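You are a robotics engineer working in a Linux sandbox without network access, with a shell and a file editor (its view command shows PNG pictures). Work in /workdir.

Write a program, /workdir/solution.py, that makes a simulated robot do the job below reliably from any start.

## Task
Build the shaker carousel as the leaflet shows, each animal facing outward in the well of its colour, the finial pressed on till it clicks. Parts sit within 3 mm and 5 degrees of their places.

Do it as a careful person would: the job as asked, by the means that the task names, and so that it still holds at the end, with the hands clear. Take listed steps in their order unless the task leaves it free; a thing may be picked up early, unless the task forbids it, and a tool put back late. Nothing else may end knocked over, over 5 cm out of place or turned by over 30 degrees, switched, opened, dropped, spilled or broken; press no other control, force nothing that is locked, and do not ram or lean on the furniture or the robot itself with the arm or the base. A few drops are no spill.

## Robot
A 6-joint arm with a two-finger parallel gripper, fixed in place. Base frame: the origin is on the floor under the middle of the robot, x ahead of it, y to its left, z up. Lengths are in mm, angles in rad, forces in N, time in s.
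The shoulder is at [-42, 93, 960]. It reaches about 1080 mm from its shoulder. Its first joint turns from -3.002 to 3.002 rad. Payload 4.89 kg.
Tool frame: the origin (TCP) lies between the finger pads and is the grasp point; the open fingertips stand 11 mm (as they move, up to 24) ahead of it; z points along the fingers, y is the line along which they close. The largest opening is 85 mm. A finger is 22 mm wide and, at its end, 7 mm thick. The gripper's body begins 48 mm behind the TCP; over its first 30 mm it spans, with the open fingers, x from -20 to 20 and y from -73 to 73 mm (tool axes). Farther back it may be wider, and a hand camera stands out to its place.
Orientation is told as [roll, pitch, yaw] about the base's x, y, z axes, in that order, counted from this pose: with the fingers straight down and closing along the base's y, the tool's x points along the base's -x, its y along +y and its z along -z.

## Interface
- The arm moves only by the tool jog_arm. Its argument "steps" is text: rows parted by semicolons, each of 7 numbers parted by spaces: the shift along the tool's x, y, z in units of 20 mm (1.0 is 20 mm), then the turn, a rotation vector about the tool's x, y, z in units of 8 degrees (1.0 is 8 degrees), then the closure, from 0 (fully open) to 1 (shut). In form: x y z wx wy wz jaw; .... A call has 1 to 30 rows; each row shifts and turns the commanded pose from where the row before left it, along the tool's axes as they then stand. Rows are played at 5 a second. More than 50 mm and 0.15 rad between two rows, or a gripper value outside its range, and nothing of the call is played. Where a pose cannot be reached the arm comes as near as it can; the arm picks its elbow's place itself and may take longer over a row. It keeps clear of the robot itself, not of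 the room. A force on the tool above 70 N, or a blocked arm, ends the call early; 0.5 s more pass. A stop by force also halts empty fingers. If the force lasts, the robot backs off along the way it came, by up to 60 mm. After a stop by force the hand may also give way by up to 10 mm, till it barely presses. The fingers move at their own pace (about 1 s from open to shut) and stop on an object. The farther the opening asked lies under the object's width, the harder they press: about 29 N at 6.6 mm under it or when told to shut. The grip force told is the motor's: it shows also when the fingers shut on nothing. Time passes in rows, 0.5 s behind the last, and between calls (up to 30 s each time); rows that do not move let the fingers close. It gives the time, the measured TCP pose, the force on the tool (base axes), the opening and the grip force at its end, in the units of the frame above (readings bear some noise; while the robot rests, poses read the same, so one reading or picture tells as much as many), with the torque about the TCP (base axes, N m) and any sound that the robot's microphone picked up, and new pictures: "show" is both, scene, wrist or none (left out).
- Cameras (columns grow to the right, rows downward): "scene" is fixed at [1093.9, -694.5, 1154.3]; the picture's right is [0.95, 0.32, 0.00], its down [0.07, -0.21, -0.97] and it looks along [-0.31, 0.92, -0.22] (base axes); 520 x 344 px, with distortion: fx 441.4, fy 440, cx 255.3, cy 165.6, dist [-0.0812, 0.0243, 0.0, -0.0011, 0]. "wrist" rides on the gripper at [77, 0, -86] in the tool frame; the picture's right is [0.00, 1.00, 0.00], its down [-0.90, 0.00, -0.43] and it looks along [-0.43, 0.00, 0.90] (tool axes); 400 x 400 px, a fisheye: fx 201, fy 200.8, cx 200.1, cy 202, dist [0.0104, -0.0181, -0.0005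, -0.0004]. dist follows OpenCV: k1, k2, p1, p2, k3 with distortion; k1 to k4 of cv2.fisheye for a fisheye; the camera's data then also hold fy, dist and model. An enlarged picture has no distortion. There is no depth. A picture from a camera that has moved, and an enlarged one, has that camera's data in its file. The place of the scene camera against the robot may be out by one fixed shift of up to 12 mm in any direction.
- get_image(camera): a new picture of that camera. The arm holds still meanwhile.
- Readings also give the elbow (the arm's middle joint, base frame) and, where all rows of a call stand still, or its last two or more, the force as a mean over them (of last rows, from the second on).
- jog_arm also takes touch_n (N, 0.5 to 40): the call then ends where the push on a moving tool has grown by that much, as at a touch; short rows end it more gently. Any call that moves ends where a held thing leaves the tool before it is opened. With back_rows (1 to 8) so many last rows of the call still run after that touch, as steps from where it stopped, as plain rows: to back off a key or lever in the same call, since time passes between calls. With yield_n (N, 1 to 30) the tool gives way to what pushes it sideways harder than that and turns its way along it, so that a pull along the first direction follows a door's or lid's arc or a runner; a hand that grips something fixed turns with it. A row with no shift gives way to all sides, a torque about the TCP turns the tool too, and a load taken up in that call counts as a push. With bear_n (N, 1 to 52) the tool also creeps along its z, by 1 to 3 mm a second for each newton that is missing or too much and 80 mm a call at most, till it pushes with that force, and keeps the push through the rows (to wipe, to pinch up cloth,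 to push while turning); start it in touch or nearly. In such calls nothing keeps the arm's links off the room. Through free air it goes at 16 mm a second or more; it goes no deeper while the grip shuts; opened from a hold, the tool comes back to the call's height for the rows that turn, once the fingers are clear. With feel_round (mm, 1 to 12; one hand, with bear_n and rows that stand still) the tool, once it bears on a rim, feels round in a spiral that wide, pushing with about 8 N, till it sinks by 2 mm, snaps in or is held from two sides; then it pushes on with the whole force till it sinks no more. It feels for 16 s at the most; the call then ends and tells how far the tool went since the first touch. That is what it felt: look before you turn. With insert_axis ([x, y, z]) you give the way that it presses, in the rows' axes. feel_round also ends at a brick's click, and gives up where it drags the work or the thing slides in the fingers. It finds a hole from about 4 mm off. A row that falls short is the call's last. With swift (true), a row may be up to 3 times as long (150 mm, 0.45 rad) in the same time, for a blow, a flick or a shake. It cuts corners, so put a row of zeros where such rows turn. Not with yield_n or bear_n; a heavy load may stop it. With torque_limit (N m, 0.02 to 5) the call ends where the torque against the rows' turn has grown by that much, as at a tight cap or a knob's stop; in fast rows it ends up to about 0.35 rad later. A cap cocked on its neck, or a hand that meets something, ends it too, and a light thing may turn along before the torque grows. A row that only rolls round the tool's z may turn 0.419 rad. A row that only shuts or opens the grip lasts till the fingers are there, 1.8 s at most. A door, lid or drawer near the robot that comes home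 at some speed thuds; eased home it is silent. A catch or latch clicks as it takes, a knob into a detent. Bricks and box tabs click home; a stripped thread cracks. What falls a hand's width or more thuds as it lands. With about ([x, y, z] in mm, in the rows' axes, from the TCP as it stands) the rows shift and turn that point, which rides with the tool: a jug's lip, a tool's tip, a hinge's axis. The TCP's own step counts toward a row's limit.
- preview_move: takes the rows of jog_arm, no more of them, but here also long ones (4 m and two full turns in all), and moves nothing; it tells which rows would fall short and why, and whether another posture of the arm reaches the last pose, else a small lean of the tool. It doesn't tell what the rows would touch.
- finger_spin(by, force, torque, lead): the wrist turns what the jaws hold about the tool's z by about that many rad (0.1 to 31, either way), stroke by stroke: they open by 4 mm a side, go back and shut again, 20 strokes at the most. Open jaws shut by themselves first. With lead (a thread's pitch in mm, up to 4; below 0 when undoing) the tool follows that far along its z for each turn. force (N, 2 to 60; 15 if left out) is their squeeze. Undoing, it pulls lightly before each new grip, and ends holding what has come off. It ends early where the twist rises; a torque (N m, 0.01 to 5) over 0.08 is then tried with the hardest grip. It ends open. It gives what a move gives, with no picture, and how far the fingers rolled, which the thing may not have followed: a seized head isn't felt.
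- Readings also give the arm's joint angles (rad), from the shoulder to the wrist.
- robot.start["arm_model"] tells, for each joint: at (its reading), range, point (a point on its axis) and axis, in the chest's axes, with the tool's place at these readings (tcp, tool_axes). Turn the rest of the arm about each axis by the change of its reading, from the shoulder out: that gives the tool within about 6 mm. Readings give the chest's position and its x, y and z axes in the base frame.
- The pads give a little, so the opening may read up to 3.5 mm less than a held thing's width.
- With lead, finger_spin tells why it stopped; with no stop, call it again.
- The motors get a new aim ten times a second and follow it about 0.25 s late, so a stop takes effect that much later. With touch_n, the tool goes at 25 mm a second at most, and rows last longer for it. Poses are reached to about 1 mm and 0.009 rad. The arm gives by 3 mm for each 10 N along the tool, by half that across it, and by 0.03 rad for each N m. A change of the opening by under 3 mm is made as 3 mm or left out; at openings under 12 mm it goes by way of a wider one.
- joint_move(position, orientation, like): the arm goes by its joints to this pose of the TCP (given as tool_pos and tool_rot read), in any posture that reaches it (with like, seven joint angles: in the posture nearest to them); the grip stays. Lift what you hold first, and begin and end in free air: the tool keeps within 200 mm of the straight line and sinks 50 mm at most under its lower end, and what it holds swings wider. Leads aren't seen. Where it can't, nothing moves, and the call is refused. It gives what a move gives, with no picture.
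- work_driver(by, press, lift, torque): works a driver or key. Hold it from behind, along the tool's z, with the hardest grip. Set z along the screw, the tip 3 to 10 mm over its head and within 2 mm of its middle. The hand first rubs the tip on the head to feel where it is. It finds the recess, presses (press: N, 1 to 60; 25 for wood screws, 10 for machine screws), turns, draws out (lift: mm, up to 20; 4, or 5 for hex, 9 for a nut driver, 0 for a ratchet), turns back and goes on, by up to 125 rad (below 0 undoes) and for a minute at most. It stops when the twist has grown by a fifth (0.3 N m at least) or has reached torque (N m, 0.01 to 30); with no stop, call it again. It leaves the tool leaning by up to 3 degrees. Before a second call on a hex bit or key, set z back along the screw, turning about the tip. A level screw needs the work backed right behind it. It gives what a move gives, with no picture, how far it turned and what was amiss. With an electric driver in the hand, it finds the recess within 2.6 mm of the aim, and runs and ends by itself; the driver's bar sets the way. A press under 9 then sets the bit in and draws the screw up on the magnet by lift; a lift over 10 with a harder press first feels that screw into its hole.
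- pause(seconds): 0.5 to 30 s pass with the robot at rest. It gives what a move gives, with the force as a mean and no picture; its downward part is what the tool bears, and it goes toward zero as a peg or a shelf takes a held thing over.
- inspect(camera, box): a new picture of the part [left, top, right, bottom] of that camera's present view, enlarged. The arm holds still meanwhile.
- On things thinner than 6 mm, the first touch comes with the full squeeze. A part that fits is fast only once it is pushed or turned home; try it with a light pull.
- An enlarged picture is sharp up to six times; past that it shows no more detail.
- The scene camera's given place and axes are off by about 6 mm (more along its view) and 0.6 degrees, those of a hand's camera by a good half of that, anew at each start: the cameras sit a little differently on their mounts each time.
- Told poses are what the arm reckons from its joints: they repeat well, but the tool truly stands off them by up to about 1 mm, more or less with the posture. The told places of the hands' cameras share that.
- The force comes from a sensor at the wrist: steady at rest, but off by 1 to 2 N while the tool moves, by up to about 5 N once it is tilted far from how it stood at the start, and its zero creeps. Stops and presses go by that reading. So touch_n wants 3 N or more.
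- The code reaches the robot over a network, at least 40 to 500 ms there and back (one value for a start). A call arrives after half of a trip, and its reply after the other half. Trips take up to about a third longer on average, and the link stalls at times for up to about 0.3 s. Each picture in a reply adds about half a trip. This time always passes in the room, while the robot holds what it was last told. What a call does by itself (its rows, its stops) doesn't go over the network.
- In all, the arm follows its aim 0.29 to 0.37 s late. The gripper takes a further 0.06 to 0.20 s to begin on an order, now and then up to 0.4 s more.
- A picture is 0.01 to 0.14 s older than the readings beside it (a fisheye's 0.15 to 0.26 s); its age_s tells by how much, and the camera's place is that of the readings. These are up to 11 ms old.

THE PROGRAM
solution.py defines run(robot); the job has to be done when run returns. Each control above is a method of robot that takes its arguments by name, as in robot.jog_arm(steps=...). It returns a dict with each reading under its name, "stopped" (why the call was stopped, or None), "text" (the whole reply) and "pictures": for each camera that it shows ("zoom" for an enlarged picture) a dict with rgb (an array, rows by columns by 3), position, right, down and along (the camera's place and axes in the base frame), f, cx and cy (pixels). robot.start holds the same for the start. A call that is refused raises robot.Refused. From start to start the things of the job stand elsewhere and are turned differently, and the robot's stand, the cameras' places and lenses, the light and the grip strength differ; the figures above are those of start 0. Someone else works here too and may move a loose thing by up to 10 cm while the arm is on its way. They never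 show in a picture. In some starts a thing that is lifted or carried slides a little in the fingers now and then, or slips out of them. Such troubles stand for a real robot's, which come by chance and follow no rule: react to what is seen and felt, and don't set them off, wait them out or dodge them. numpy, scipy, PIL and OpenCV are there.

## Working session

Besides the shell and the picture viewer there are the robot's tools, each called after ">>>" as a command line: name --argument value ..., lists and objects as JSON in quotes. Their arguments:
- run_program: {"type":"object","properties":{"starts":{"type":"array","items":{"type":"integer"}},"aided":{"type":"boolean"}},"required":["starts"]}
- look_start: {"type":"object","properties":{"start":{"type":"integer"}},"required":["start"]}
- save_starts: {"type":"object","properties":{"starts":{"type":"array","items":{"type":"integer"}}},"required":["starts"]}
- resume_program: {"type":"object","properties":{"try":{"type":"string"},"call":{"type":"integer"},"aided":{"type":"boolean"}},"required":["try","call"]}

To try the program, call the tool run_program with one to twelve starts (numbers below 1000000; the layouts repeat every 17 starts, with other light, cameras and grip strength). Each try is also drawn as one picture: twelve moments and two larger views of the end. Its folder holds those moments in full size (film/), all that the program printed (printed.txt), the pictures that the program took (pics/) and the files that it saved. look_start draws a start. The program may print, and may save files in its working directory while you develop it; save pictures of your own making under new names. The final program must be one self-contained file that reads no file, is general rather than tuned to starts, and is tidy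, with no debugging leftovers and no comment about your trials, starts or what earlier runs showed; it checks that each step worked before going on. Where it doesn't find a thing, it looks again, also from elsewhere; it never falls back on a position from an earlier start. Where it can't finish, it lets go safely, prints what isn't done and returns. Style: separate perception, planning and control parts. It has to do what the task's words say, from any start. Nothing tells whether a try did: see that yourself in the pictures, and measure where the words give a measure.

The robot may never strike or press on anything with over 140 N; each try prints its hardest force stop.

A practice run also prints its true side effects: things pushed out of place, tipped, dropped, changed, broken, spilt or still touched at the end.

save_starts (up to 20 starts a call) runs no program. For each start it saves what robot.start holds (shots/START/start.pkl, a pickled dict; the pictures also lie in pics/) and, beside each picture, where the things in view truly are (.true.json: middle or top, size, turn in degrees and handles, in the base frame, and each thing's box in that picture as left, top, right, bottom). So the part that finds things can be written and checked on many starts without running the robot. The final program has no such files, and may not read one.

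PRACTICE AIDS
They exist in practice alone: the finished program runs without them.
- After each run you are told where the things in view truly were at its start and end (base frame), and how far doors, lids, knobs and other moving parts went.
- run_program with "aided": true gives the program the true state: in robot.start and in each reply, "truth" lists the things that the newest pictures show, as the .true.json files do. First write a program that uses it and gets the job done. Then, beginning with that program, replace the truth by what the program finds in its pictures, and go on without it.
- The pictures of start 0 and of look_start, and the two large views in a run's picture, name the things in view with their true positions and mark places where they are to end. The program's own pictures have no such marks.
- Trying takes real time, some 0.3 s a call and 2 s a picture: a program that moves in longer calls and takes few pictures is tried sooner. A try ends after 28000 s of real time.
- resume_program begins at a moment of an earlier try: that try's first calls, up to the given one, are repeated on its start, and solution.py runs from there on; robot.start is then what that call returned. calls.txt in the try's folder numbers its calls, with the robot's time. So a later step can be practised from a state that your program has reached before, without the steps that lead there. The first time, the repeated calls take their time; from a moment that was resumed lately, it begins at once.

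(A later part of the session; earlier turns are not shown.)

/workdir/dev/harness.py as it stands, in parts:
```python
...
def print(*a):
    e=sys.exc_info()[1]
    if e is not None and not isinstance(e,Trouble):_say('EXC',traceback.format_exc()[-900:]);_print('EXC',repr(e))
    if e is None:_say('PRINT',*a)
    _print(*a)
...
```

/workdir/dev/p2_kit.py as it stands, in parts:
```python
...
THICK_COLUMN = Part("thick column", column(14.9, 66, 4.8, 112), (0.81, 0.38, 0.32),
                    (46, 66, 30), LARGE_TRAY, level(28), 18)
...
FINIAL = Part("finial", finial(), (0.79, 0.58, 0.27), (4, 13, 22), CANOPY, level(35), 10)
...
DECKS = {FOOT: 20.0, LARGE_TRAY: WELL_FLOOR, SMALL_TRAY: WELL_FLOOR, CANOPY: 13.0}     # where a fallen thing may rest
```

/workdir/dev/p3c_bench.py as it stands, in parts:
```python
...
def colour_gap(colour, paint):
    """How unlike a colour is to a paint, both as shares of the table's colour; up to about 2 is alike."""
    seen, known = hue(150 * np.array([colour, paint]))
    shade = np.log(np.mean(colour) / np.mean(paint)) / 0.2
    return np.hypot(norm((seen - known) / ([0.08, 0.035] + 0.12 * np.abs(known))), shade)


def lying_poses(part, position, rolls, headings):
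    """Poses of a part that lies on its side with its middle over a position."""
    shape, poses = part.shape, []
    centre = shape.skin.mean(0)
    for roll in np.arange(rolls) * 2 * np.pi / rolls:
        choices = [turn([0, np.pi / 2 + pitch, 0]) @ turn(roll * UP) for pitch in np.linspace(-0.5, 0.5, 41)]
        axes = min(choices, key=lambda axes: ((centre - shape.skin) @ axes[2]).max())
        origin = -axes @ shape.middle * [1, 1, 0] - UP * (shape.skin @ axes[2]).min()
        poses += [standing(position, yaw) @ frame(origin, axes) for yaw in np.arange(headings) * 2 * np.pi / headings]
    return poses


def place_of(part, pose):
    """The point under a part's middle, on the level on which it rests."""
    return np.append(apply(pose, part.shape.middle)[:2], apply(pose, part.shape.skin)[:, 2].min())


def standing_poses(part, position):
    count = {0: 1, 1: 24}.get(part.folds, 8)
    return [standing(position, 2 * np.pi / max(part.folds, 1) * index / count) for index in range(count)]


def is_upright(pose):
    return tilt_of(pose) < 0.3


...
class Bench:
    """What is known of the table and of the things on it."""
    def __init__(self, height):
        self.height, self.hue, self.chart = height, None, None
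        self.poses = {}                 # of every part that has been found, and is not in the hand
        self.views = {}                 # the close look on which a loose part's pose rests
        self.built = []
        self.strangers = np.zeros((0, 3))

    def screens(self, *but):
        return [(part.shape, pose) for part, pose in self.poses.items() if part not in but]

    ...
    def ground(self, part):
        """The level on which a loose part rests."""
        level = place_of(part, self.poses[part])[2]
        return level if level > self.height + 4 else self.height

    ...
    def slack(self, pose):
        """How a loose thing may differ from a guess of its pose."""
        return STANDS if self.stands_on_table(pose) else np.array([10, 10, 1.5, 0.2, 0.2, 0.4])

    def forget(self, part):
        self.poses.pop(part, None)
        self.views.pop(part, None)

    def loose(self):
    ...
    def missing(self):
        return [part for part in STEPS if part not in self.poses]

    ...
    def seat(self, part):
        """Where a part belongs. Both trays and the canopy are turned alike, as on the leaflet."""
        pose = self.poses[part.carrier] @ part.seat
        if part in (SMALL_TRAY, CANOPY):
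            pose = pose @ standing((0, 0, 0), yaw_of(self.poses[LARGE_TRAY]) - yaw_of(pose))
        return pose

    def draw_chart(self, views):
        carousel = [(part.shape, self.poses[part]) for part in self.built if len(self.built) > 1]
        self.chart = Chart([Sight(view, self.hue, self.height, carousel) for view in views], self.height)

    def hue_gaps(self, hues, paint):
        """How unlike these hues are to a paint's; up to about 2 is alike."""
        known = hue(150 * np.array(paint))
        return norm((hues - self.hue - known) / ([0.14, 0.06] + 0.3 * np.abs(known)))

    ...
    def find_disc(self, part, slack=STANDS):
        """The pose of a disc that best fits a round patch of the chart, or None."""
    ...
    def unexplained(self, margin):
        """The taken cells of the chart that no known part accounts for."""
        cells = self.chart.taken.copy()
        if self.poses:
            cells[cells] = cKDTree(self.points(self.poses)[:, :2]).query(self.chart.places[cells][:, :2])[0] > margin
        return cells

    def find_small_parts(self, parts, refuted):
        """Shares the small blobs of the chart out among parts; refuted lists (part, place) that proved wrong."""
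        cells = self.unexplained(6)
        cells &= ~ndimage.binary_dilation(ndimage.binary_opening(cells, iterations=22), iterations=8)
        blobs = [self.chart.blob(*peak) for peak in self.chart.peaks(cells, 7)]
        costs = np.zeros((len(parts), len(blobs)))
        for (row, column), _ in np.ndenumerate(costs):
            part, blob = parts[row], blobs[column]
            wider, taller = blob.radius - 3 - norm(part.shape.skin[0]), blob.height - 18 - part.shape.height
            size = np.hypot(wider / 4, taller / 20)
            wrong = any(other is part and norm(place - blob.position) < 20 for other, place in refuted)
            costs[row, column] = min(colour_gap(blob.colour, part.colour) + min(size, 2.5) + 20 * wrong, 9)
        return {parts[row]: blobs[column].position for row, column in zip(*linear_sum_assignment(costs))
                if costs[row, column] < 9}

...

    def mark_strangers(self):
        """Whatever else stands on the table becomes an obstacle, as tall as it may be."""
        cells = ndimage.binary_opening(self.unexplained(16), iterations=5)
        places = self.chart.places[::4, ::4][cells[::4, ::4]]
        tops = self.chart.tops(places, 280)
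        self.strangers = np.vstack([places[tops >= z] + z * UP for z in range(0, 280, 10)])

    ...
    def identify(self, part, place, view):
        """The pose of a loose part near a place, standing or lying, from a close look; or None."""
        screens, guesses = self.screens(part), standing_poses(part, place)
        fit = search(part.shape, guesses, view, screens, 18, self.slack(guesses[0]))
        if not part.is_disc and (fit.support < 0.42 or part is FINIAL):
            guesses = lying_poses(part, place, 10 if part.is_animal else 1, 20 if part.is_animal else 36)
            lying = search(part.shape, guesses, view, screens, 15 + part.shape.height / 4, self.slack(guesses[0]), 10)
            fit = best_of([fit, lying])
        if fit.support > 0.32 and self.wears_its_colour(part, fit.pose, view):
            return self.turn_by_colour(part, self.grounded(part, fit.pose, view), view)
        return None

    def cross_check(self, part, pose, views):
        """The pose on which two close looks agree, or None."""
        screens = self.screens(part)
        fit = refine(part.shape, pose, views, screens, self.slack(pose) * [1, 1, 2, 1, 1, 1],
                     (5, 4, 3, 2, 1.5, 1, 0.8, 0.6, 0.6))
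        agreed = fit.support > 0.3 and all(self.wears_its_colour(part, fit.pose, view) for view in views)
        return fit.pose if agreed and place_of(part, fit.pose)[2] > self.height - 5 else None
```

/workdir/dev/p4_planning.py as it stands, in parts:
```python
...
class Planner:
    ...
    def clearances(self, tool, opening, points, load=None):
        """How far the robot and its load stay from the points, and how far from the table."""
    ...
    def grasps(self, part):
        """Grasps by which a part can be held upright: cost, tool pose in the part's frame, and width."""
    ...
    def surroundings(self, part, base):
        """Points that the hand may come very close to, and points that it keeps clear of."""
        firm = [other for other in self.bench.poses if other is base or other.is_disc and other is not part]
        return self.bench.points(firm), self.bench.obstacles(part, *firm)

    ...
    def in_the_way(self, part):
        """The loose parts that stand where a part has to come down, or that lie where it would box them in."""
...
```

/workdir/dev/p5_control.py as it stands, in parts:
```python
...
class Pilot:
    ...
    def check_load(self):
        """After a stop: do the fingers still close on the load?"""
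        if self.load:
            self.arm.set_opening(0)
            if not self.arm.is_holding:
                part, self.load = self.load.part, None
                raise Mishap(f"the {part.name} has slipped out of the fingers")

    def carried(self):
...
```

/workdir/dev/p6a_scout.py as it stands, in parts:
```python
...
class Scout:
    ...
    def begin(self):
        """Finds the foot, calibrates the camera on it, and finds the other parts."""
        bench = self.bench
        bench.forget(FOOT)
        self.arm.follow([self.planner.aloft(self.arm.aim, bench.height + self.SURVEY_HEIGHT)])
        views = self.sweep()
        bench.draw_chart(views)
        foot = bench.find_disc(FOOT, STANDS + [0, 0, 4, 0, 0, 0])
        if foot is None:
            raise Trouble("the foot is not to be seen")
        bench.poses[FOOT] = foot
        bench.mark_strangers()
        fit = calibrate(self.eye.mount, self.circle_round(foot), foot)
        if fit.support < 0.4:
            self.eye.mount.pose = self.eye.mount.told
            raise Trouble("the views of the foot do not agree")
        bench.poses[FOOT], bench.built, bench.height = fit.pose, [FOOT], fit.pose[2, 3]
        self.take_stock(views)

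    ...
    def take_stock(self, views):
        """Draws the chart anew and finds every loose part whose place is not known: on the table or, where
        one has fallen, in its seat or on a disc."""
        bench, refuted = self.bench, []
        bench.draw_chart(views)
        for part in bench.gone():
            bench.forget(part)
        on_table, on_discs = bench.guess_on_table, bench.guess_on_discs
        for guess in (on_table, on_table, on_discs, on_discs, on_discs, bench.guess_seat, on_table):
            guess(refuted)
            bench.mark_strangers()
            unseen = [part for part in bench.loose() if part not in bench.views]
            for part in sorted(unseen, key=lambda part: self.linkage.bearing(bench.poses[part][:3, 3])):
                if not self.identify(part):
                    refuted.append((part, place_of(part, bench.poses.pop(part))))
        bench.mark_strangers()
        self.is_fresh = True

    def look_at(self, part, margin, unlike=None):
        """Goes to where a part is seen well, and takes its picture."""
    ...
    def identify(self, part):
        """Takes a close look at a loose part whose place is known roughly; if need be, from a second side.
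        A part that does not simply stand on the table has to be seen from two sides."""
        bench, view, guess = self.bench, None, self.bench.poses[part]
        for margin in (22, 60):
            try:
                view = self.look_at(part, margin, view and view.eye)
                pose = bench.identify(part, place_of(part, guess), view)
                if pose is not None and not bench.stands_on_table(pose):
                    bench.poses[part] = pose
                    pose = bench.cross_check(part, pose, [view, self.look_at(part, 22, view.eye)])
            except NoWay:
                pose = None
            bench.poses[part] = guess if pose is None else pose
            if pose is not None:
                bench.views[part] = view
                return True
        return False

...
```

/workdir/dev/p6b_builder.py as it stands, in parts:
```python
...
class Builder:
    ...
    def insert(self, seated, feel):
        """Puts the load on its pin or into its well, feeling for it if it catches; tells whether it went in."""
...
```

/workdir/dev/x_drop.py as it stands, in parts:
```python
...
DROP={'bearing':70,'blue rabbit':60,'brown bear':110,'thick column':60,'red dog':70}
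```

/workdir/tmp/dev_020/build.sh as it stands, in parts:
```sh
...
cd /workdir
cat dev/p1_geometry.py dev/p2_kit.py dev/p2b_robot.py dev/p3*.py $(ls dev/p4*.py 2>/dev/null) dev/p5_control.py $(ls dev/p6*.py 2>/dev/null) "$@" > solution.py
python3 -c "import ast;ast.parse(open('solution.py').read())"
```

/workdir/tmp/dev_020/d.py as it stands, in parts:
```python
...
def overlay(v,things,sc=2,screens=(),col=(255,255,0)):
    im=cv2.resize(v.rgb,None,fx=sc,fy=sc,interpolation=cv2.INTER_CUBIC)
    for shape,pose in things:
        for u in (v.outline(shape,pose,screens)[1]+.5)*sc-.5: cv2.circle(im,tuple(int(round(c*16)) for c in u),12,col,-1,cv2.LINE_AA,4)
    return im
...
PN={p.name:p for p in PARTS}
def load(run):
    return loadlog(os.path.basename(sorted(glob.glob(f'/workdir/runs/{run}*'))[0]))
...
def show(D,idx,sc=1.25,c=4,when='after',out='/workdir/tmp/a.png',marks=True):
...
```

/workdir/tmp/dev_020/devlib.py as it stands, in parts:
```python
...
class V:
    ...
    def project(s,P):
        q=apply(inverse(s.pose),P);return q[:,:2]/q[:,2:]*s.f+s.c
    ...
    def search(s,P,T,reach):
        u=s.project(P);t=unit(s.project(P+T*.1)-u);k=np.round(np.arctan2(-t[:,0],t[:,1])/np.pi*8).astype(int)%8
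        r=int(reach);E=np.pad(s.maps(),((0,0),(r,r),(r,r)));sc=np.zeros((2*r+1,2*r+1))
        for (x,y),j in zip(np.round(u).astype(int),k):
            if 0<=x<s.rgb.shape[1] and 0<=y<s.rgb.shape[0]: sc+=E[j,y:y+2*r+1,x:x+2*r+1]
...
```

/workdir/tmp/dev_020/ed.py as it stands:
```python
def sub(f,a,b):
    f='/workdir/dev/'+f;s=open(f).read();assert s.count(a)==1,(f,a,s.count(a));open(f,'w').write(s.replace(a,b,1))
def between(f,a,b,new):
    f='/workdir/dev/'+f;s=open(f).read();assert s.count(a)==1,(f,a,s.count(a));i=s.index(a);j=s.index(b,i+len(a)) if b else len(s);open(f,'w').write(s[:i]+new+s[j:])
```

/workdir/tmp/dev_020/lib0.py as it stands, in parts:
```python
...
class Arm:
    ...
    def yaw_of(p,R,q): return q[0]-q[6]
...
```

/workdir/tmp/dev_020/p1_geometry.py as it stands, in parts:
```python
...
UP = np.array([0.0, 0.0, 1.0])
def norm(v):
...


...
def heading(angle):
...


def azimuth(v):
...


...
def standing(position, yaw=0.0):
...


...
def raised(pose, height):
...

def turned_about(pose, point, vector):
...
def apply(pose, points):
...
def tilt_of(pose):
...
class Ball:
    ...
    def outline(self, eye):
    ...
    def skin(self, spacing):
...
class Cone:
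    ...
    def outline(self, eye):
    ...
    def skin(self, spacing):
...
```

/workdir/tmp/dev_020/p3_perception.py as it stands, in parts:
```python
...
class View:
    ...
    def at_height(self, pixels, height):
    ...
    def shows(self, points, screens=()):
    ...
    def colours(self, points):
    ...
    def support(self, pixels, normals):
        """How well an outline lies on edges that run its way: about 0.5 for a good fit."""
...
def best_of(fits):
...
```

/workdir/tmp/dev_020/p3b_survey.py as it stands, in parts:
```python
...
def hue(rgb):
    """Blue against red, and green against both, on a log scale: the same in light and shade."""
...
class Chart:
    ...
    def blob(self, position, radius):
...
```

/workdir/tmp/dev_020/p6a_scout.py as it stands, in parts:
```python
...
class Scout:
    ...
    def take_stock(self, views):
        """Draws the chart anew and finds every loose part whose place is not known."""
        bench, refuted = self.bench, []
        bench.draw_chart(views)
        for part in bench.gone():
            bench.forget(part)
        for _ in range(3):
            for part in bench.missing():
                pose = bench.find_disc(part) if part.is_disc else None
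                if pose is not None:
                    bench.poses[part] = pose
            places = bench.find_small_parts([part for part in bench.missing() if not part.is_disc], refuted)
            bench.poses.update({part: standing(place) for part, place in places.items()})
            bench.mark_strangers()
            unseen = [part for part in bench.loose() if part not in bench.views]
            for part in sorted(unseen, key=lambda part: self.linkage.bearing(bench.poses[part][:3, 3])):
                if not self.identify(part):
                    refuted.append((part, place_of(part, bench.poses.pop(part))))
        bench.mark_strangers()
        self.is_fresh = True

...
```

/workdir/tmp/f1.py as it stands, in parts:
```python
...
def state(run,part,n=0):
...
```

```bash
cd /workdir; dev/lg 021_start48 "DROP" 34; echo; dev/lg 021_start46 "DROP blue" 40
```

```text
[83 p37] DROP bearing [433. 549. 891.] 68
[84 p37] jog_arm 2 [432.7, 548.8, 916.1] F [0.0, -0.3, -0.4] w 57.8 heard: thud
[85 p37] TROUBLE the bearing has slipped out of the fingers
[89 p38] measure_built foot sup 0.73 at [470. 491.6 740.3] d [-0.8 -0.5 -0.2] rot [-0. 0.1 0. ]
[111 p49] identify bearing sup 0.07 at [1183.3 706.5 740.5] d [43.2 10.6 -0. ] rot [-0. 0. -0.]
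[111 p49] identify bearing sup 0.20 at [1167.3 694.2 763.3] d [30.9 0.4 -0.2] rot [ 3. -5.6 2.4]
[113 p50] identify bearing sup 0.08 at [1182.9 706.3 740.5] d [42.9 10.5 -0. ] rot [-0. 0. -0.]
[113 p50] identify bearing sup 0.20 at [1160.7 690.8 765.9] d [17. -7.2 2.4] rot [ 0.2 -0.5 -1.3]
[115 p51] identify bearing sup 0.36 at [738.2 418.7 748.4] d [-2.2 1.1 1.4] rot [ 4.8 -1.9 -0.3]
[115 p51] identify bearing sup 0.39 at [727.3 411. 768.1] d [-9.2 -5.1 -1.8] rot [-0. -3.7 0. ]
[117 p52] cross_check bearing sup 0.02 at [729.5 414.5 761.2] d [-0.8 1.7 -2.3] rot [10. 3.5 3.6]
[119 p53] identify bearing sup 0.46 at [749. 416.9 747.7] d [ 8.6 -0.7 0.7] rot [ 5.3 -4.3 0.1]
[122 p54] cross_check bearing sup 0.33 at [744.8 419.4 742.9] d [-4.3 2.5 -4.8] rot [-1.4 -2.9 -1.9]
[122 p54] === add bearing
[122 p54] transfer bearing None
[122 p54] transfer bearing None
[122 p54] transfer bearing None
[122 p54] transfer green owl ('lean 0 dir -180 open 52', [0.0, 0.0, 39.2])
[126 p55] confirm green owl sup 0.58 at [712.7 329.7 740.2] d [-0.4 0.1 -0.1] rot [0. 0. 0.2]
[126 p55] confirm green owl sup 0.57 at [713. 329.7 740.1] d [ 0.3 -0. -0.1] rot [ 0. 0. -0.1]
[128 p55] jog_arm 14 touch_n=6 [712.7, 329.8, 778.6] F [0.0, -0.2, 0.2] w 52.1 
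[131 p56] measure_load sup 0.53 at [712.9 329.9 769.8] d [-0.4 0.1 0. ] rot [ 0. -0.1 -0.1]
[133 p57] measure_load sup 0.57 at [781.5 296.3 781. ] d [-0.3 0.1 0.6] rot [ -0.2 0.3 -10.2]
[134 p57] jog_arm 11 touch_n=4 [782.5, 296.3, 783.7] F [-0.4, -0.6, -0.6] w 35.3 
[135 p57] jog_arm 10 touch_n=4 [782.4, 296.2, 778.6] F [-0.3, -0.5, 0.3] w 35.3 stopped in row 8: TOUCH (line)
[140 p58] identify green owl sup 0.59 at [782.7 296.3 740.3] d [ 0.7 0.4 -0.2] rot [-0. 0. 0.]
[140 p58] === add bearing
[140 p58] transfer bearing None
[140 p58] transfer bearing None
[140 p58] transfer bearing None
[140 p58] transfer purple owl ('lean 0 dir -180 open 52', [0.0, 0.0, 39.2])
[143 p59] confirm purple owl sup 0.60 at [642.2 401.3 740.2] d [-0.4 0.1 -0.1] rot [0. 0. 0.3]
[143 p59] confirm purple owl sup 0.57 at [642.4 401.2 740.2] d [ 0.3 -0.1 -0. ] rot [ 0. 0. -0.1]
[145 p59] jog_arm 14 touch_n=6 [643.2, 401.7, 778.9] F [-0.5, -0.3, -0.2] w 52.1 

[201 p74] DROP blue rabbit [625. 600. 869.] 85
[202 p74] jog_arm 2 [625.1, 600.6, 902.8] F [1.1, -0.5, 0.3] w 48.1 heard: thud
[203 p74] TROUBLE the blue rabbit has slipped out of the fingers
[207 p75] measure_built large tray sup 0.62 at [539.8 601.9 770.6] d [-0. -0.2 0.3] rot [-0. 0. -0.5]
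[209 p76] measure_built large tray sup 0.55 at [539.5 602. 770.3] d [-0.2 0.1 0. ] rot [-0.1 0.1 0.2]
[209 p76] sits_right white hen sup 0.41 at [461.9 567. 776.9] d [ 0. -0.3 0.2] rot [-0. 0. 0.]
[209 p76] CHECK white hen True [0.1 0.2 0.2] [ 0. -0.3]
[234 p88] identify blue rabbit sup 0.09 at [1248.9 542.9 740.4] d [31.2 -7.3 -0. ] rot [ 0. -0. -6.9]
[234 p88] identify blue rabbit sup 0.12 at [1252.6 524.6 759.5] d [ 6.2 -4.7 0.2] rot [-0.8 -4.9 2.1]
[236 p89] identify blue rabbit sup 0.11 at [1240.3 563.5 740.4] d [22.5 13.4 -0. ] rot [-0. -0. -0.1]
[236 p89] identify blue rabbit sup 0.12 at [1215.4 609. 759.3] d [-2.4 23.3 0.5] rot [ 4.7 8.4 -2.1]
[238 p90] identify blue rabbit sup 0.31 at [623. 600.5 776.7] d [-2.8 0.5 -0.2] rot [-1.9 3. -7.4]
[238 p90] identify blue rabbit sup 0.24 at [613.4 595.1 803.3] d [14.3 14.6 -0.1] rot [-1.1 -2.5 -3.2]
[240 p91] identify blue rabbit sup 0.26 at [622.5 597.6 775.9] d [-3.4 -2.4 -0.9] rot [ 4.8 3.2 -1.6]
[240 p91] identify blue rabbit sup 0.26 at [612.3 613.8 804.6] d [ -3.3 -17.6 1.2] rot [-1.7 -2.9 -5. ]
[242 p92] identify blue rabbit sup 0.15 at [625.2 596. 775.5] d [-24.6 12.8 -1.3] rot [ 1.3 -0.6 -4.1]
[242 p92] identify blue rabbit sup 0.18 at [614.7 606. 800. ] d [-8.3 3.3 -3.3] rot [-16.4 1.6 6.6]
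[244 p93] identify blue rabbit sup 0.24 at [625.9 592.7 776.8] d [-23.8 9.5 -0.1] rot [-2.3 0.1 -0.1]
[244 p93] identify blue rabbit sup 0.25 at [611.8 597.9 797.5] d [-3.1 14.6 -0.1] rot [ 4.2 -18.9 -7.5]
[246 p94] identify blue rabbit sup 0.19 at [621.4 600.6 777. ] d [-3.1 1.1 0.2] rot [-0.2 -0.1 -0.6]
[246 p94] identify blue rabbit sup 0.22 at [595. 654.9 797.7] d [-18.5 21.6 2.4] rot [17.8 1.1 1.3]
[248 p95] identify blue rabbit sup 0.30 at [634.7 597. 776.8] d [10.2 -2.5 -0. ] rot [-0.6 0.6 3.3]
[248 p95] identify blue rabbit sup 0.26 at [603.2 658.6 796.2] d [-0.4 30.4 0.4] rot [ 2.9 -7.5 5.4]
[273 p107] identify blue rabbit sup 0.16 at [ 622.3 1020.1 740.4] d [11.1 27.8 0. ] rot [ 0. -0. -2.5]
[273 p107] identify blue rabbit sup 0.22 at [651.4 964.4 758.8] d [11.4 -7. -0. ] rot [ 1.5 -0.9 6.6]
[275 p108] identify blue rabbit sup 0.11 at [ 611.8 1037.4 740.4] d [ 0.5 45.1 -0. ] rot [ 0. -0. 0.1]
[275 p108] identify blue rabbit sup 0.16 at [ 617.2 1020.1 766.4] d [-13.6 54.5 -0.5] rot [-15.8 2.3 9.6]
[275 p108] TROUBLE the blue rabbit cannot be looked at
[277 p109] identify blue rabbit sup 0.10 at [1117. 847.2 740.4] d [19.7 30.8 -0. ] rot [-0. -0. 4.1]
[277 p109] identify blue rabbit sup 0.22 at [1105.6 839.7 760.5] d [41.5 34.2 -0.6] rot [ 5.8 -19.5 0.2]
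[279 p110] identify blue rabbit sup 0.19 at [618.7 601.5 777.3] d [-5.1 -3. 0.4] rot [1.2 3.8 3.2]
[279 p110] identify blue rabbit sup 0.23 at [599.7 657.2 796.1] d [-13.1 18.9 0.3] rot [15.4 7.7 3.4]
[281 p111] identify blue rabbit sup 0.32 at [624.6 598.6 777.8] d [ 0.8 -5.9 0.9] rot [ 0.4 -1.7 1.3]
[281 p111] identify blue rabbit sup 0.30 at [609.1 597.1 803.6] d [18.4 -7.4 0.2] rot [ 1.3 -1.3 -0.3]
[283 p112] identify blue rabbit sup 0.31 at [623.1 599.6 778.9] d [-15.4 15.9 2.1] rot [1.9 0.4 2.6]
[283 p112] identify blue rabbit sup 0.22 at [612.2 593.6 800.3] d [7.9 9.8 0.5] rot [ 15.2 -10.3 -11.3]
[285 p113] identify blue rabbit sup 0.24 at [632. 598.5 777. ] d [-6.6 14.7 0.2] rot [-0.7 -1.9 -6.8]
[285 p113] identify blue rabbit sup 0.25 at [604.5 650. 795.2] d [-13.2 37.5 -0.1] rot [-0.9 -2.4 1.3]
[287 p114] identify blue rabbit sup 0.24 at [634.9 596.9 777.1] d [10.4 -2.6 0.3] rot [-0.4 0.4 -7. ]
[287 p114] identify blue rabbit sup 0.20 at [601.8 654.6 796.5] d [-1.8 26.3 1.2] rot [-18. -7. -16.9]
```

```bash
cd /workdir; dev/lg 021_start47 "DROP blue" 400 | grep -E "DROP|TROUBLE|identify|cross|transfer|=== add" | grep -v "sup 0.[01]" | head -50; python3 - <<'E'
import sys;sys.path.insert(0,'/workdir/dev')
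from d import *
show(load('021_start48'),[49,51,53,54],sc=1.0,c=4,out='/workdir/tmp/a.png')
show(load('021_start46'),[88,90,91,111],sc=1.0,c=4,out='/workdir/tmp/b.png')
a,b=cv2.imread('tmp/a.png'),cv2.imread('tmp/b.png');w=max(a.shape[1],b.shape[1])
cv2.imwrite('tmp/a.png',np.vstack([np.pad(x,((0,0),(0,w-x.shape[1]),(0,0))) for x in (a,b)]))
E
```

```text
[260 p94] DROP blue rabbit [803. 134. 872.] 85
[262 p94] TROUBLE the blue rabbit has slipped out of the fingers
[293 p108] identify blue rabbit sup 0.23 at [1069. 521.1 763.6] d [ 14.3 -25.6 -0.3] rot [-3.1 1.4 1.9]
[297 p110] identify blue rabbit sup 0.24 at [747.1 115.5 795.6] d [-21.9 5.6 -0.1] rot [-11.2 -8.4 -3.2]
[299 p111] identify blue rabbit sup 0.31 at [800.9 135.8 777.8] d [3.1 5. 0.4] rot [-2. 1.8 2.3]
[299 p111] identify blue rabbit sup 0.29 at [794.2 146.9 804.6] d [ 15.9 -10.6 0.8] rot [16.1 -5.8 -8.4]
[301 p112] identify blue rabbit sup 0.27 at [801.7 135. 779.6] d [-17.1 18.7 2.3] rot [ 0.2 -0.5 2.1]
[301 p112] identify blue rabbit sup 0.24 at [788.5 140.5 803. ] d [ 1.1 13.9 -0.8] rot [ 15.4 -2.2 -10.5]
[303 p113] identify blue rabbit sup 0.31 at [809.7 124.5 777.9] d [-9.2 8.1 0.6] rot [0.1 0.6 1.9]
[303 p113] identify blue rabbit sup 0.23 at [835. 186.8 796.3] d [16.2 34.9 0.6] rot [-0.5 -1.6 -1.3]
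[305 p114] identify blue rabbit sup 0.26 at [809.8 125.8 777.6] d [ 6.7 -8.2 0.3] rot [-0.6 -0.1 -1.7]
[305 p114] identify blue rabbit sup 0.22 at [830.8 188.2 796.7] d [16.7 20.4 0.4] rot [-13. -12.9 1.2]
[307 p115] identify blue rabbit sup 0.25 at [802.2 138.1 777.9] d [-0.9 4.1 0.5] rot [2. 0.5 1.1]
[307 p115] identify blue rabbit sup 0.29 at [825.2 196.8 795.8] d [11.1 29. 0. ] rot [15.3 5.4 -5.1]
[331 p127] identify blue rabbit sup 0.24 at [1254.3 -428.2 767.9] d [ 46.8 -28.3 0.5] rot [20.3 0.7 2.5]
[333 p128] identify blue rabbit sup 0.27 at [1254.3 -458.2 767.2] d [37.6 -0.1 -0.2] rot [-52.8 -5.7 9. ]
[335 p129] identify blue rabbit sup 0.21 at [1281.3 -482.1 762.1] d [66.6 -3. 0.4] rot [-17.6 49.8 7. ]
[337 p130] identify blue rabbit sup 0.30 at [1275. -471.4 760.9] d [52.2 15. -3. ] rot [-34.3 -34.5 -13.7]
[339 p131] identify blue rabbit sup 0.30 at [803.9 135.4 778.3] d [-0.4 2. 0.9] rot [ 2.9 -0.6 3.2]
[339 p131] identify blue rabbit sup 0.24 at [790.6 138.8 803.2] d [19.4 5.4 -0.6] rot [-2.1 0.1 -7.3]
[341 p132] identify blue rabbit sup 0.31 at [800.7 133.9 778.9] d [-3.7 0.5 1.6] rot [-2.2 0.4 1.5]
[341 p132] identify blue rabbit sup 0.21 at [803.1 145.8 800.7] d [ -1.3 -21.8 0.5] rot [-0.2 -0.1 2.5]
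[343 p133] identify blue rabbit sup 0.20 at [806.7 134.7 777.9] d [-10.1 22.9 0.6] rot [-0.6 -2.5 0.3]
[343 p133] identify blue rabbit sup 0.21 at [833.2 42.3 795.8] d [ 16.3 -33.9 -0.5] rot [ 7.9 -17.5 -1.9]
[345 p134] identify blue rabbit sup 0.31 at [802.3 134.4 778. ] d [-14.6 22.7 0.7] rot [-0.4 -1. 1.4]
[345 p134] identify blue rabbit sup 0.28 at [791.1 138.6 802.6] d [ 5.7 16.6 -1.2] rot [ 16.7 -2.9 -13.6]
[347 p135] identify blue rabbit sup 0.35 at [804.4 136.4 777.6] d [1.3 2.4 0.3] rot [4. 1. 5.6]
[347 p135] identify blue rabbit sup 0.23 at [785.8 141.8 801.6] d [15.2 -2.8 1.3] rot [0.1 0.8 2.8]
[351 p137] identify blue rabbit sup 0.28 at [809.4 126.1 777.5] d [ 6.3 -7.9 0.1] rot [-0.2 0.1 2.3]
[351 p137] identify blue rabbit sup 0.24 at [838.7 193.9 797.2] d [24.6 26.1 0.9] rot [ 2.1 -4. 3.3]
[355 p139] TROUBLE the blue rabbit is not to be seen
[381 p151] identify blue rabbit sup 0.34 at [801. 133.7 778.4] d [-6. 6.8 1.1] rot [-2.1 0.1 -3.1]
[381 p151] identify blue rabbit sup 0.24 at [801. 151.6 804.6] d [ 4.2 -6.6 0.8] rot [-0. -1. 4.5]
[383 p152] cross_check blue rabbit sup 0.24 at [799.1 138.1 782.8] d [-1.8 4.4 4.3] rot [ 1.1 6.9 -0.4]
[385 p153] identify blue rabbit sup 0.33 at [802.4 137.8 778.2] d [-4.6 10.9 0.9] rot [3.2 4.3 2.6]
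[385 p153] identify blue rabbit sup 0.24 at [785.2 135.2 803.7] d [11.3 8.4 -0.1] rot [ 16.4 -2.6 -10.2]
[387 p154] cross_check blue rabbit sup 0.48 at [797.4 139.8 780.8] d [-5.1 2. 2.6] rot [-4.5 9.3 5.4]
[387 p154] === add blue rabbit
[387 p154] transfer blue rabbit ('lean 0 dir -180 open 48', [0.0, 0.0, 33.6])
[404 p158] === add green owl
[404 p158] transfer green owl ('lean 0 dir -180 open 52', [0.0, 0.0, 39.2])
[422 p162] === add pink pig
[422 p162] transfer pink pig ('lean 0 dir -180 open 43', [0.0, 0.0, 40.0])
[440 p166] === add brown bear
[440 p166] transfer brown bear ('lean 10 dir 0 open 50', [1.1, 0.0, 42.9])
[449 p168] DROP brown bear [743. 92. 872.] 106
[451 p168] TROUBLE the brown bear has slipped out of the fingers
[487 p185] identify brown bear sup 0.37 at [711.4 -22.8 760. ] d [-16.1 1.6 -1.9] rot [-2. 2.5 12.3]
[489 p186] cross_check brown bear sup 0.33 at [712.3 -23.5 760.1] d [ 0.9 -2.2 -2.1] rot [ 1.5 1. 18.8]
[489 p186] === add brown bear
```

View /workdir/tmp/a.png

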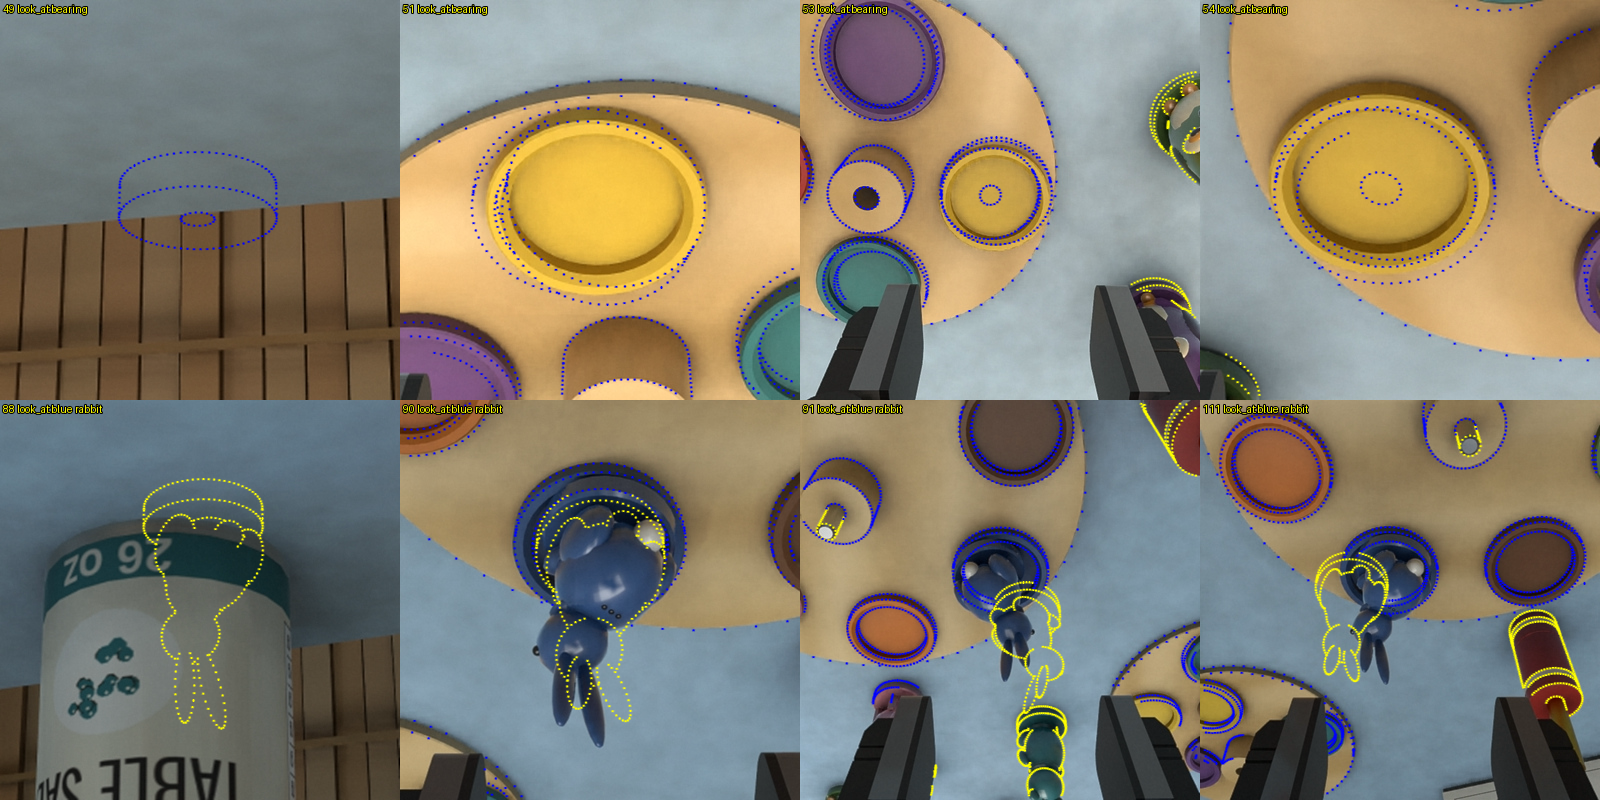

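```bash
cd /workdir/dev; python3 - <<'E'
from ed import *
f='p3c_bench.py'
sub(f,'''def is_upright(pose):''','''def perched_poses(part, position):
    """Poses of a part that stands with one side on something low, as on a well's rim."""
    return [turned_about(pose, position + 18 * heading(side), 0.17 * heading(side + np.pi / 2))
            for pose, side in product(standing_poses(part, position), np.arange(6) * np.pi / 3)]


def is_upright(pose):''')
sub(f,'''        self.built = []
''','''        self.last_seen = {}             # where a part was before it went missing
        self.built = []
''')
sub(f,'''    def forget(self, part):
        self.poses.pop(part, None)
''','''    def forget(self, part):
        if part in self.poses:
            self.last_seen[part] = self.poses.pop(part)[:3, 3]
''')
between(f,'    def find_small_parts(self','    def mark_strangers','''    def small_blobs(self):
        cells = self.unexplained(6)
        cells &= ~ndimage.binary_dilation(ndimage.binary_opening(cells, iterations=22), iterations=8)
        return [self.chart.blob(*peak) for peak in self.chart.peaks(cells, 7)]

    def traces(self, part, disc):
        """Places on a disc where the chart's pictures show a part's colour in place of the disc's, and how clearly."""
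        pose, steps = self.poses[disc], np.arange(-disc.shape.radius, disc.shape.radius, 5)
        grid = np.dstack(np.meshgrid(steps, steps, [DECKS[disc]]))
        places = apply(pose, grid)
        points = places.reshape(-1, 3) + min(part.shape.height / 2, 14) * UP
        alike, seen = np.zeros((2, len(points)))
        for view in (sight.view for sight in self.chart.sights):
            shown, hues = view.shows(points, self.screens()), hue(view.colours(points))
            behind, gaps = view.at_height(view.project(points), places[0, 0, 2]), self.hue_gaps(hues, part.colour)
            novel = gaps < self.hue_gaps(hues, disc.colour)
            for spot, paint in disc.spots:
                novel &= (norm(behind - apply(pose, spot)) > 30) | (self.hue_gaps(hues, paint) > gaps + 1)
            alike, seen = alike + shown * novel * np.exp(-gaps ** 2 / 4), seen + shown
        scores = ndimage.gaussian_filter((alike / (seen + 1)).reshape(grid.shape[:2]), 1.2)
        peaks = (scores == ndimage.maximum_filter(scores, 9)) & (scores > 0.15) & (norm(grid) < disc.shape.radius)
        return zip(places[peaks], scores[peaks])

    def leads(self, parts):
        """Places where small parts may be, each with how badly it fits them: the chart's blobs and, for a part
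        that has gone missing, the traces on discs and its own seat."""
        leads = [(blob.position, {part: misfit(blob, part) for part in parts}) for blob in self.small_blobs()]
        for part in filter(self.last_seen.__contains__, parts):
            for disc in filter(self.poses.__contains__, DECKS):
                leads += [(place, {part: 6.5 - 6 * score}) for place, score in self.traces(part, disc)]
            if part.carrier in self.built:
                leads.append((self.seat(part)[:3, 3], {part: 5.0}))
        return leads

    def guess_places(self, refuted):
        """Puts missing parts on record where they are likeliest to be, for a close look to bear out.
        Refuted lists each part and place that has proved wrong."""
        def cost(part, place, misfits):
            wrong = any(other is part and norm(place - tried) < 20 for other, tried in refuted)
            distance = norm((place - self.last_seen.get(part, place))[:2])
            return 9 if wrong else min(misfits.get(part, 9) + np.clip(distance / 100 - 1, 0, 3), 9)

        for disc in [part for part in self.missing() if part.is_disc]:
            pose = self.find_disc(disc)
            if pose is None and disc.carrier in self.built and disc not in dict(refuted):
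                pose = self.seat(disc)
            if pose is not None:
                self.poses[disc] = pose
        parts = [part for part in self.missing() if not part.is_disc]
        leads = self.leads(parts) if parts else []
        costs = np.reshape([cost(part, *lead) for part, lead in product(parts, leads)], (len(parts), len(leads)))
        for row, column in zip(*linear_sum_assignment(costs)):
            if costs[row, column] < 9:
                self.poses[parts[row]] = standing(leads[column][0])

''')
sub(f,'''def lying_poses(''','''def misfit(blob, part):
    """How unlike a blob of the chart is to a part."""
    wider, taller = blob.radius - 3 - norm(part.shape.skin[0]), blob.height - 18 - part.shape.height
    return colour_gap(blob.colour, part.colour) + min(np.hypot(wider / 4, taller / 20), 2.5)


def lying_poses(''')
sub(f,'''        fit = search(part.shape, guesses, view, screens, 18, self.slack(guesses[0]))
        if not part.is_disc and (fit.support < 0.42 or part is FINIAL):
            guesses = lying_poses(part, place, 10 if part.is_animal else 1, 20 if part.is_animal else 36)
            lying = search(part.shape, guesses, view, screens, 15 + part.shape.height / 4, self.slack(guesses[0]), 10)
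            fit = best_of([fit, lying])
''','''        fit = search(part.shape, guesses, view, screens, 18, self.slack(guesses[0]))
        if not part.is_disc and (fit.support < 0.42 or part is FINIAL):
            guesses = lying_poses(part, place, 10 if part.is_animal else 1, 20 if part.is_animal else 36)
            guesses += perched_poses(part, place) if place[2] > self.height + 4 else []
            fallen = search(part.shape, guesses, view, screens, 15 + part.shape.height / 4, self.slack(guesses[0]), 10)
            fit = best_of([fit, fallen])
''')
sub(f,'''    def cross_check(self, part, pose, views):
        """The pose on which two close looks agree, or None."""''','''    def cross_check(self, part, pose, views, ground):
        """The pose, not below the ground, on which two close looks agree; or None."""''')
sub(f,'place_of(part, fit.pose)[2] > self.height - 5','place_of(part, fit.pose)[2] > ground - 4')
f='p6a_scout.py'
between(f,'        on_table, on_discs =','            bench.mark_strangers()','''        for _ in range(6):
            bench.guess_places(refuted)
''')
sub(f,'''        """Draws the chart anew and finds every loose part whose place is not known: on the table or, where
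        one has fallen, in its seat or on a disc."""''','''        """Draws the chart anew and finds every loose part whose place is not known."""''')
sub(f,'''        bench, view, guess = self.bench, None, self.bench.poses[part]
''','''        bench, view, guess = self.bench, None, self.bench.poses[part]
        place = place_of(part, guess)
''')
sub(f,'bench.identify(part, place_of(part, guess), view)','bench.identify(part, place, view)')
sub(f,'[view, self.look_at(part, 22, view.eye)])','[view, self.look_at(part, 22, view.eye)], place[2])')
sub('p5_control.py','''                part, self.load = self.load.part, None
''','''                part, self.load = self.load.part, None
                self.planner.bench.last_seen[part] = self.arm.pose[:3, 3]
''')
E
cd ..; cat tmp/f1.py; cat > tmp/g4.py <<'E'
import sys;sys.path.insert(0,'/workdir/dev')
from d import *
import re
def after_drop(run,name,nth=0):
    D=load(run);txt=open(glob.glob(f'/workdir/runs/{run}*')[0]+'/log.txt').read()
    m=re.findall(r'p(\d+) +\d+s\] DROP '+name+r' \[([^\]]*)\]',txt)[0];i=int(m[0]);at=np.array(m[1].split(),float)
    V=D['views'];i=next(k for k in range(i,len(V)) if V[k].tag.startswith('sweep'));j=next(k for k in range(i,len(V)) if not V[k].tag.startswith('sweep'))
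    s=V[i].e['before'];b=Bench(s['height']);b.hue=D['states'][0]['hue'];b.poses={PN[k]:q for k,q in s['poses'].items()};b.built=[PN[k] for k in s['built']]
    b.draw_chart(V[i:j]);b.last_seen[PN[name]]=at
    return D,b,j,at
if __name__=='__main__':
  for run,name in (('021_start45','bearing'),('021_start48','bearing'),('021_start46','blue rabbit'),('021_start47','blue rabbit'),('021_start47','brown bear'),('021_start47','thick column')):
    D,b,j,at=after_drop(run,name);p=PN[name];t=time.time();L=b.leads([p])
    print(run,name,at,f'{time.time()-t:.1f}s')
    for c,pl,m in sorted([(m[p]+np.clip(norm((pl-at)[:2])/100-1,0,3),pl,m[p]) for pl,m in L],key=lambda x:x[0])[:5]:print('   ',round(c,1),round(m,1),pl.round())
    del D,b
E
python3 tmp/g4.py
```

```text
import sys;sys.path.insert(0,'/workdir/dev')
from d import *
def state(run,part,n=0):
    D=load(run);S=[x for x in D['states'] if x['part']==part][n]
    b=Bench(S['height']);b.hue=S['hue'];b.draw_chart([D['views'][i] for i in S['sights']]);b.strangers=S['strangers']
    b.poses={PN[k]:q for k,q in S['poses'].items()};b.built=[PN[k] for k in S['built']]
    return D,S,b,Planner(Linkage(D['start']),b)
if __name__=='__main__':
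    D,S,b,P=state('013','finial')
    p=b.poses[FINIAL];print(p,np.degrees(tilt_of(p)),P.linkage.radius(p[:3,3]),P.linkage.radius(b.poses[FOOT][:3,3]))
    G=P.grasps(FINIAL);print(len(G))
    around=P.surroundings(None,FINIAL)
    for c,g in G[:30]:
        t=p@g
        print(round(c,2),'lean',np.degrees(np.arccos(-g[2,2])).round(),'slant',np.degrees(np.arccos(-t[2,2])).round(),g[:3,3],P.clearances(t,38,around[0]),P.crowding(t,38,*around,60),P.best_goal(FINIAL,Transfer(g,38),P.seat_of(FINIAL),0)[1])
021_start45 bearing [434. 647. 869.] 0.5s
    2.8 2.8 [424. 643. 760.]
    5.0 5.0 [479. 611. 760.]
    10.5 7.5 [ 696. 1128.  740.]
    11.0 8.0 [ 660. 1098.  740.]
    11.1 8.1 [ 628. 1064.  740.]
021_start48 bearing [433. 549. 891.] 0.5s
    3.5 3.5 [426. 557. 760.]
    5.0 5.0 [470. 492. 760.]
    11.7 8.7 [1140.  696.  741.]
    13.0 10.0 [ 788. 1026.  741.]
021_start46 blue rabbit [625. 600. 869.] 0.6s
    5.0 5.0 [624. 600. 777.]
    8.2 5.2 [1079.  449.  753.]
    10.8 7.8 [1218.  548.  740.]
    12.3 9.3 [ 586. 1034.  740.]
    14.2 13.8 [676. 732. 740.]
021_start47 blue rabbit [803. 134. 872.] 0.4s
    5.0 5.0 [803. 134. 777.]
    10.4 9.3 [1011.  100.  741.]
    11.9 8.9 [1065.  514.  741.]
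    12.4 9.6 [1183.   86.  741.]
021_start47 brown bear [743.  92. 872.] 0.5s
    3.4 3.3 [727. -25. 741.]
    3.5 3.2 [761. -35. 741.]
    5.3 5.3 [711.  92. 777.]
    5.4 5.0 [833. 201. 777.]
    7.4 4.4 [ 881. -340.  754.]
021_start47 thick column [691. 197. 872.] 0.5s
    3.5 3.5 [691. 198. 777.]
    5.0 5.0 [748. 197. 799.]
    7.8 4.8 [ 882. -315.  754.]
    11.2 8.2 [1186.   86.  741.]
    11.8 8.8 [1066.  516.  741.]
```

```bash
cd /workdir; cat > tmp/g5.py <<'E'
import sys;sys.path.insert(0,'/workdir/tmp')
from g4 import *
ims=[]
for run,idx in (('021_start46',[90,91,110,111]),('021_start47',[111,112,131,135])):
    D,b,j,at=after_drop(run,'blue rabbit');p=PN['blue rabbit'];place=b.seat(p)[:3,3];b.poses[p]=standing(place)
    for k,i in enumerate(idx):
        v=D['views'][i];t=time.time();q=b.identify(p,place,v)
        if q is None:print(i,None);ims.append(v.rgb);continue
        c=b.cross_check(p,q,[v,D['views'][idx[k^1]]],place[2])
        print(i,q[:3,3],np.degrees([tilt_of(q),yaw_of(q)]),round(v.support(*v.outline(p.shape,q,b.screens(p))[1:]),2),f'{time.time()-t:.1f}s',None if c is None else (c[:3,3],np.degrees([tilt_of(c),yaw_of(c)])))
        ims.append(overlay(v,[(p.shape,q if c is None else c)],1))
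    del D,b
grid(ims,4,'/workdir/tmp/a.png',[str(i) for i in range(8)])
E
python3 tmp/g5.py; cat > tmp/g6.py <<'E'
import sys;sys.path.insert(0,'/workdir/tmp')
from f1 import *
D,S,b,P=state('021_start47','thick column',1);p=THICK_COLUMN
print(b.poses[p],np.degrees(tilt_of(b.poses[p])),b.ground(p))
around=P.surroundings(p,None);out=[]
for c,g,w in P.grasps(p):
    t=b.poses[p]@g
    out.append((min(P.clearances(raised(t,s),39,around[1])[0] for s in (0,20,45)),P.clearances(t,39,around[0]),c,np.degrees(azimuth(t[:3,1])),np.degrees(np.arccos(-t[2,2]))))
for o in sorted(out,reverse=True)[:8]:print(o)
print(P.in_the_way(p))
E
python3 tmp/g6.py
```

```text
90 [616.06 599.39 781.09] [ 13.3  -22.71] 0.49 3.2s (array([616.08, 599.53, 780.46]), array([ 13.78, -21.96]))
91 [616.35 599.05 779.72] [ 13.48 -21.26] 0.5 2.9s (array([616.09, 599.52, 780.43]), array([ 13.78, -21.98]))
110 [616.56 599.49 781.63] [ 13.68 -21.93] 0.48 2.9s (array([616.41, 599.45, 780.33]), array([ 13.55, -22.13]))
111 [616.48 599.24 780.73] [ 12.74 -22.85] 0.45 2.4s (array([616.41, 599.45, 780.32]), array([ 13.55, -22.14]))
111 [797.47 140.13 780.74] [ 13.4  -50.89] 0.48 2.6s (array([797.31, 140.25, 781.11]), array([ 13.56, -51.03]))
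112 [797.42 140.18 781.06] [ 13.52 -51.18] 0.52 2.7s (array([797.31, 140.24, 781.11]), array([ 13.56, -51.02]))
131 [797.51 140.31 780.98] [ 13.45 -51.05] 0.54 2.7s (array([797.55, 140.22, 780.96]), array([ 13.42, -51.05]))
135 [797.67 140.11 780.71] [ 13.48 -51.13] 0.53 2.7s (array([797.55, 140.22, 780.97]), array([ 13.4 , -51.05]))
[[   1.      0.      0.   1256.3 ]
 [  -0.      1.     -0.     -5.14]
 [  -0.      0.      1.    741.19]
 [   0.      0.      0.      1.  ]] 7.945142504721495e-05 740.9507754738468
[]
```

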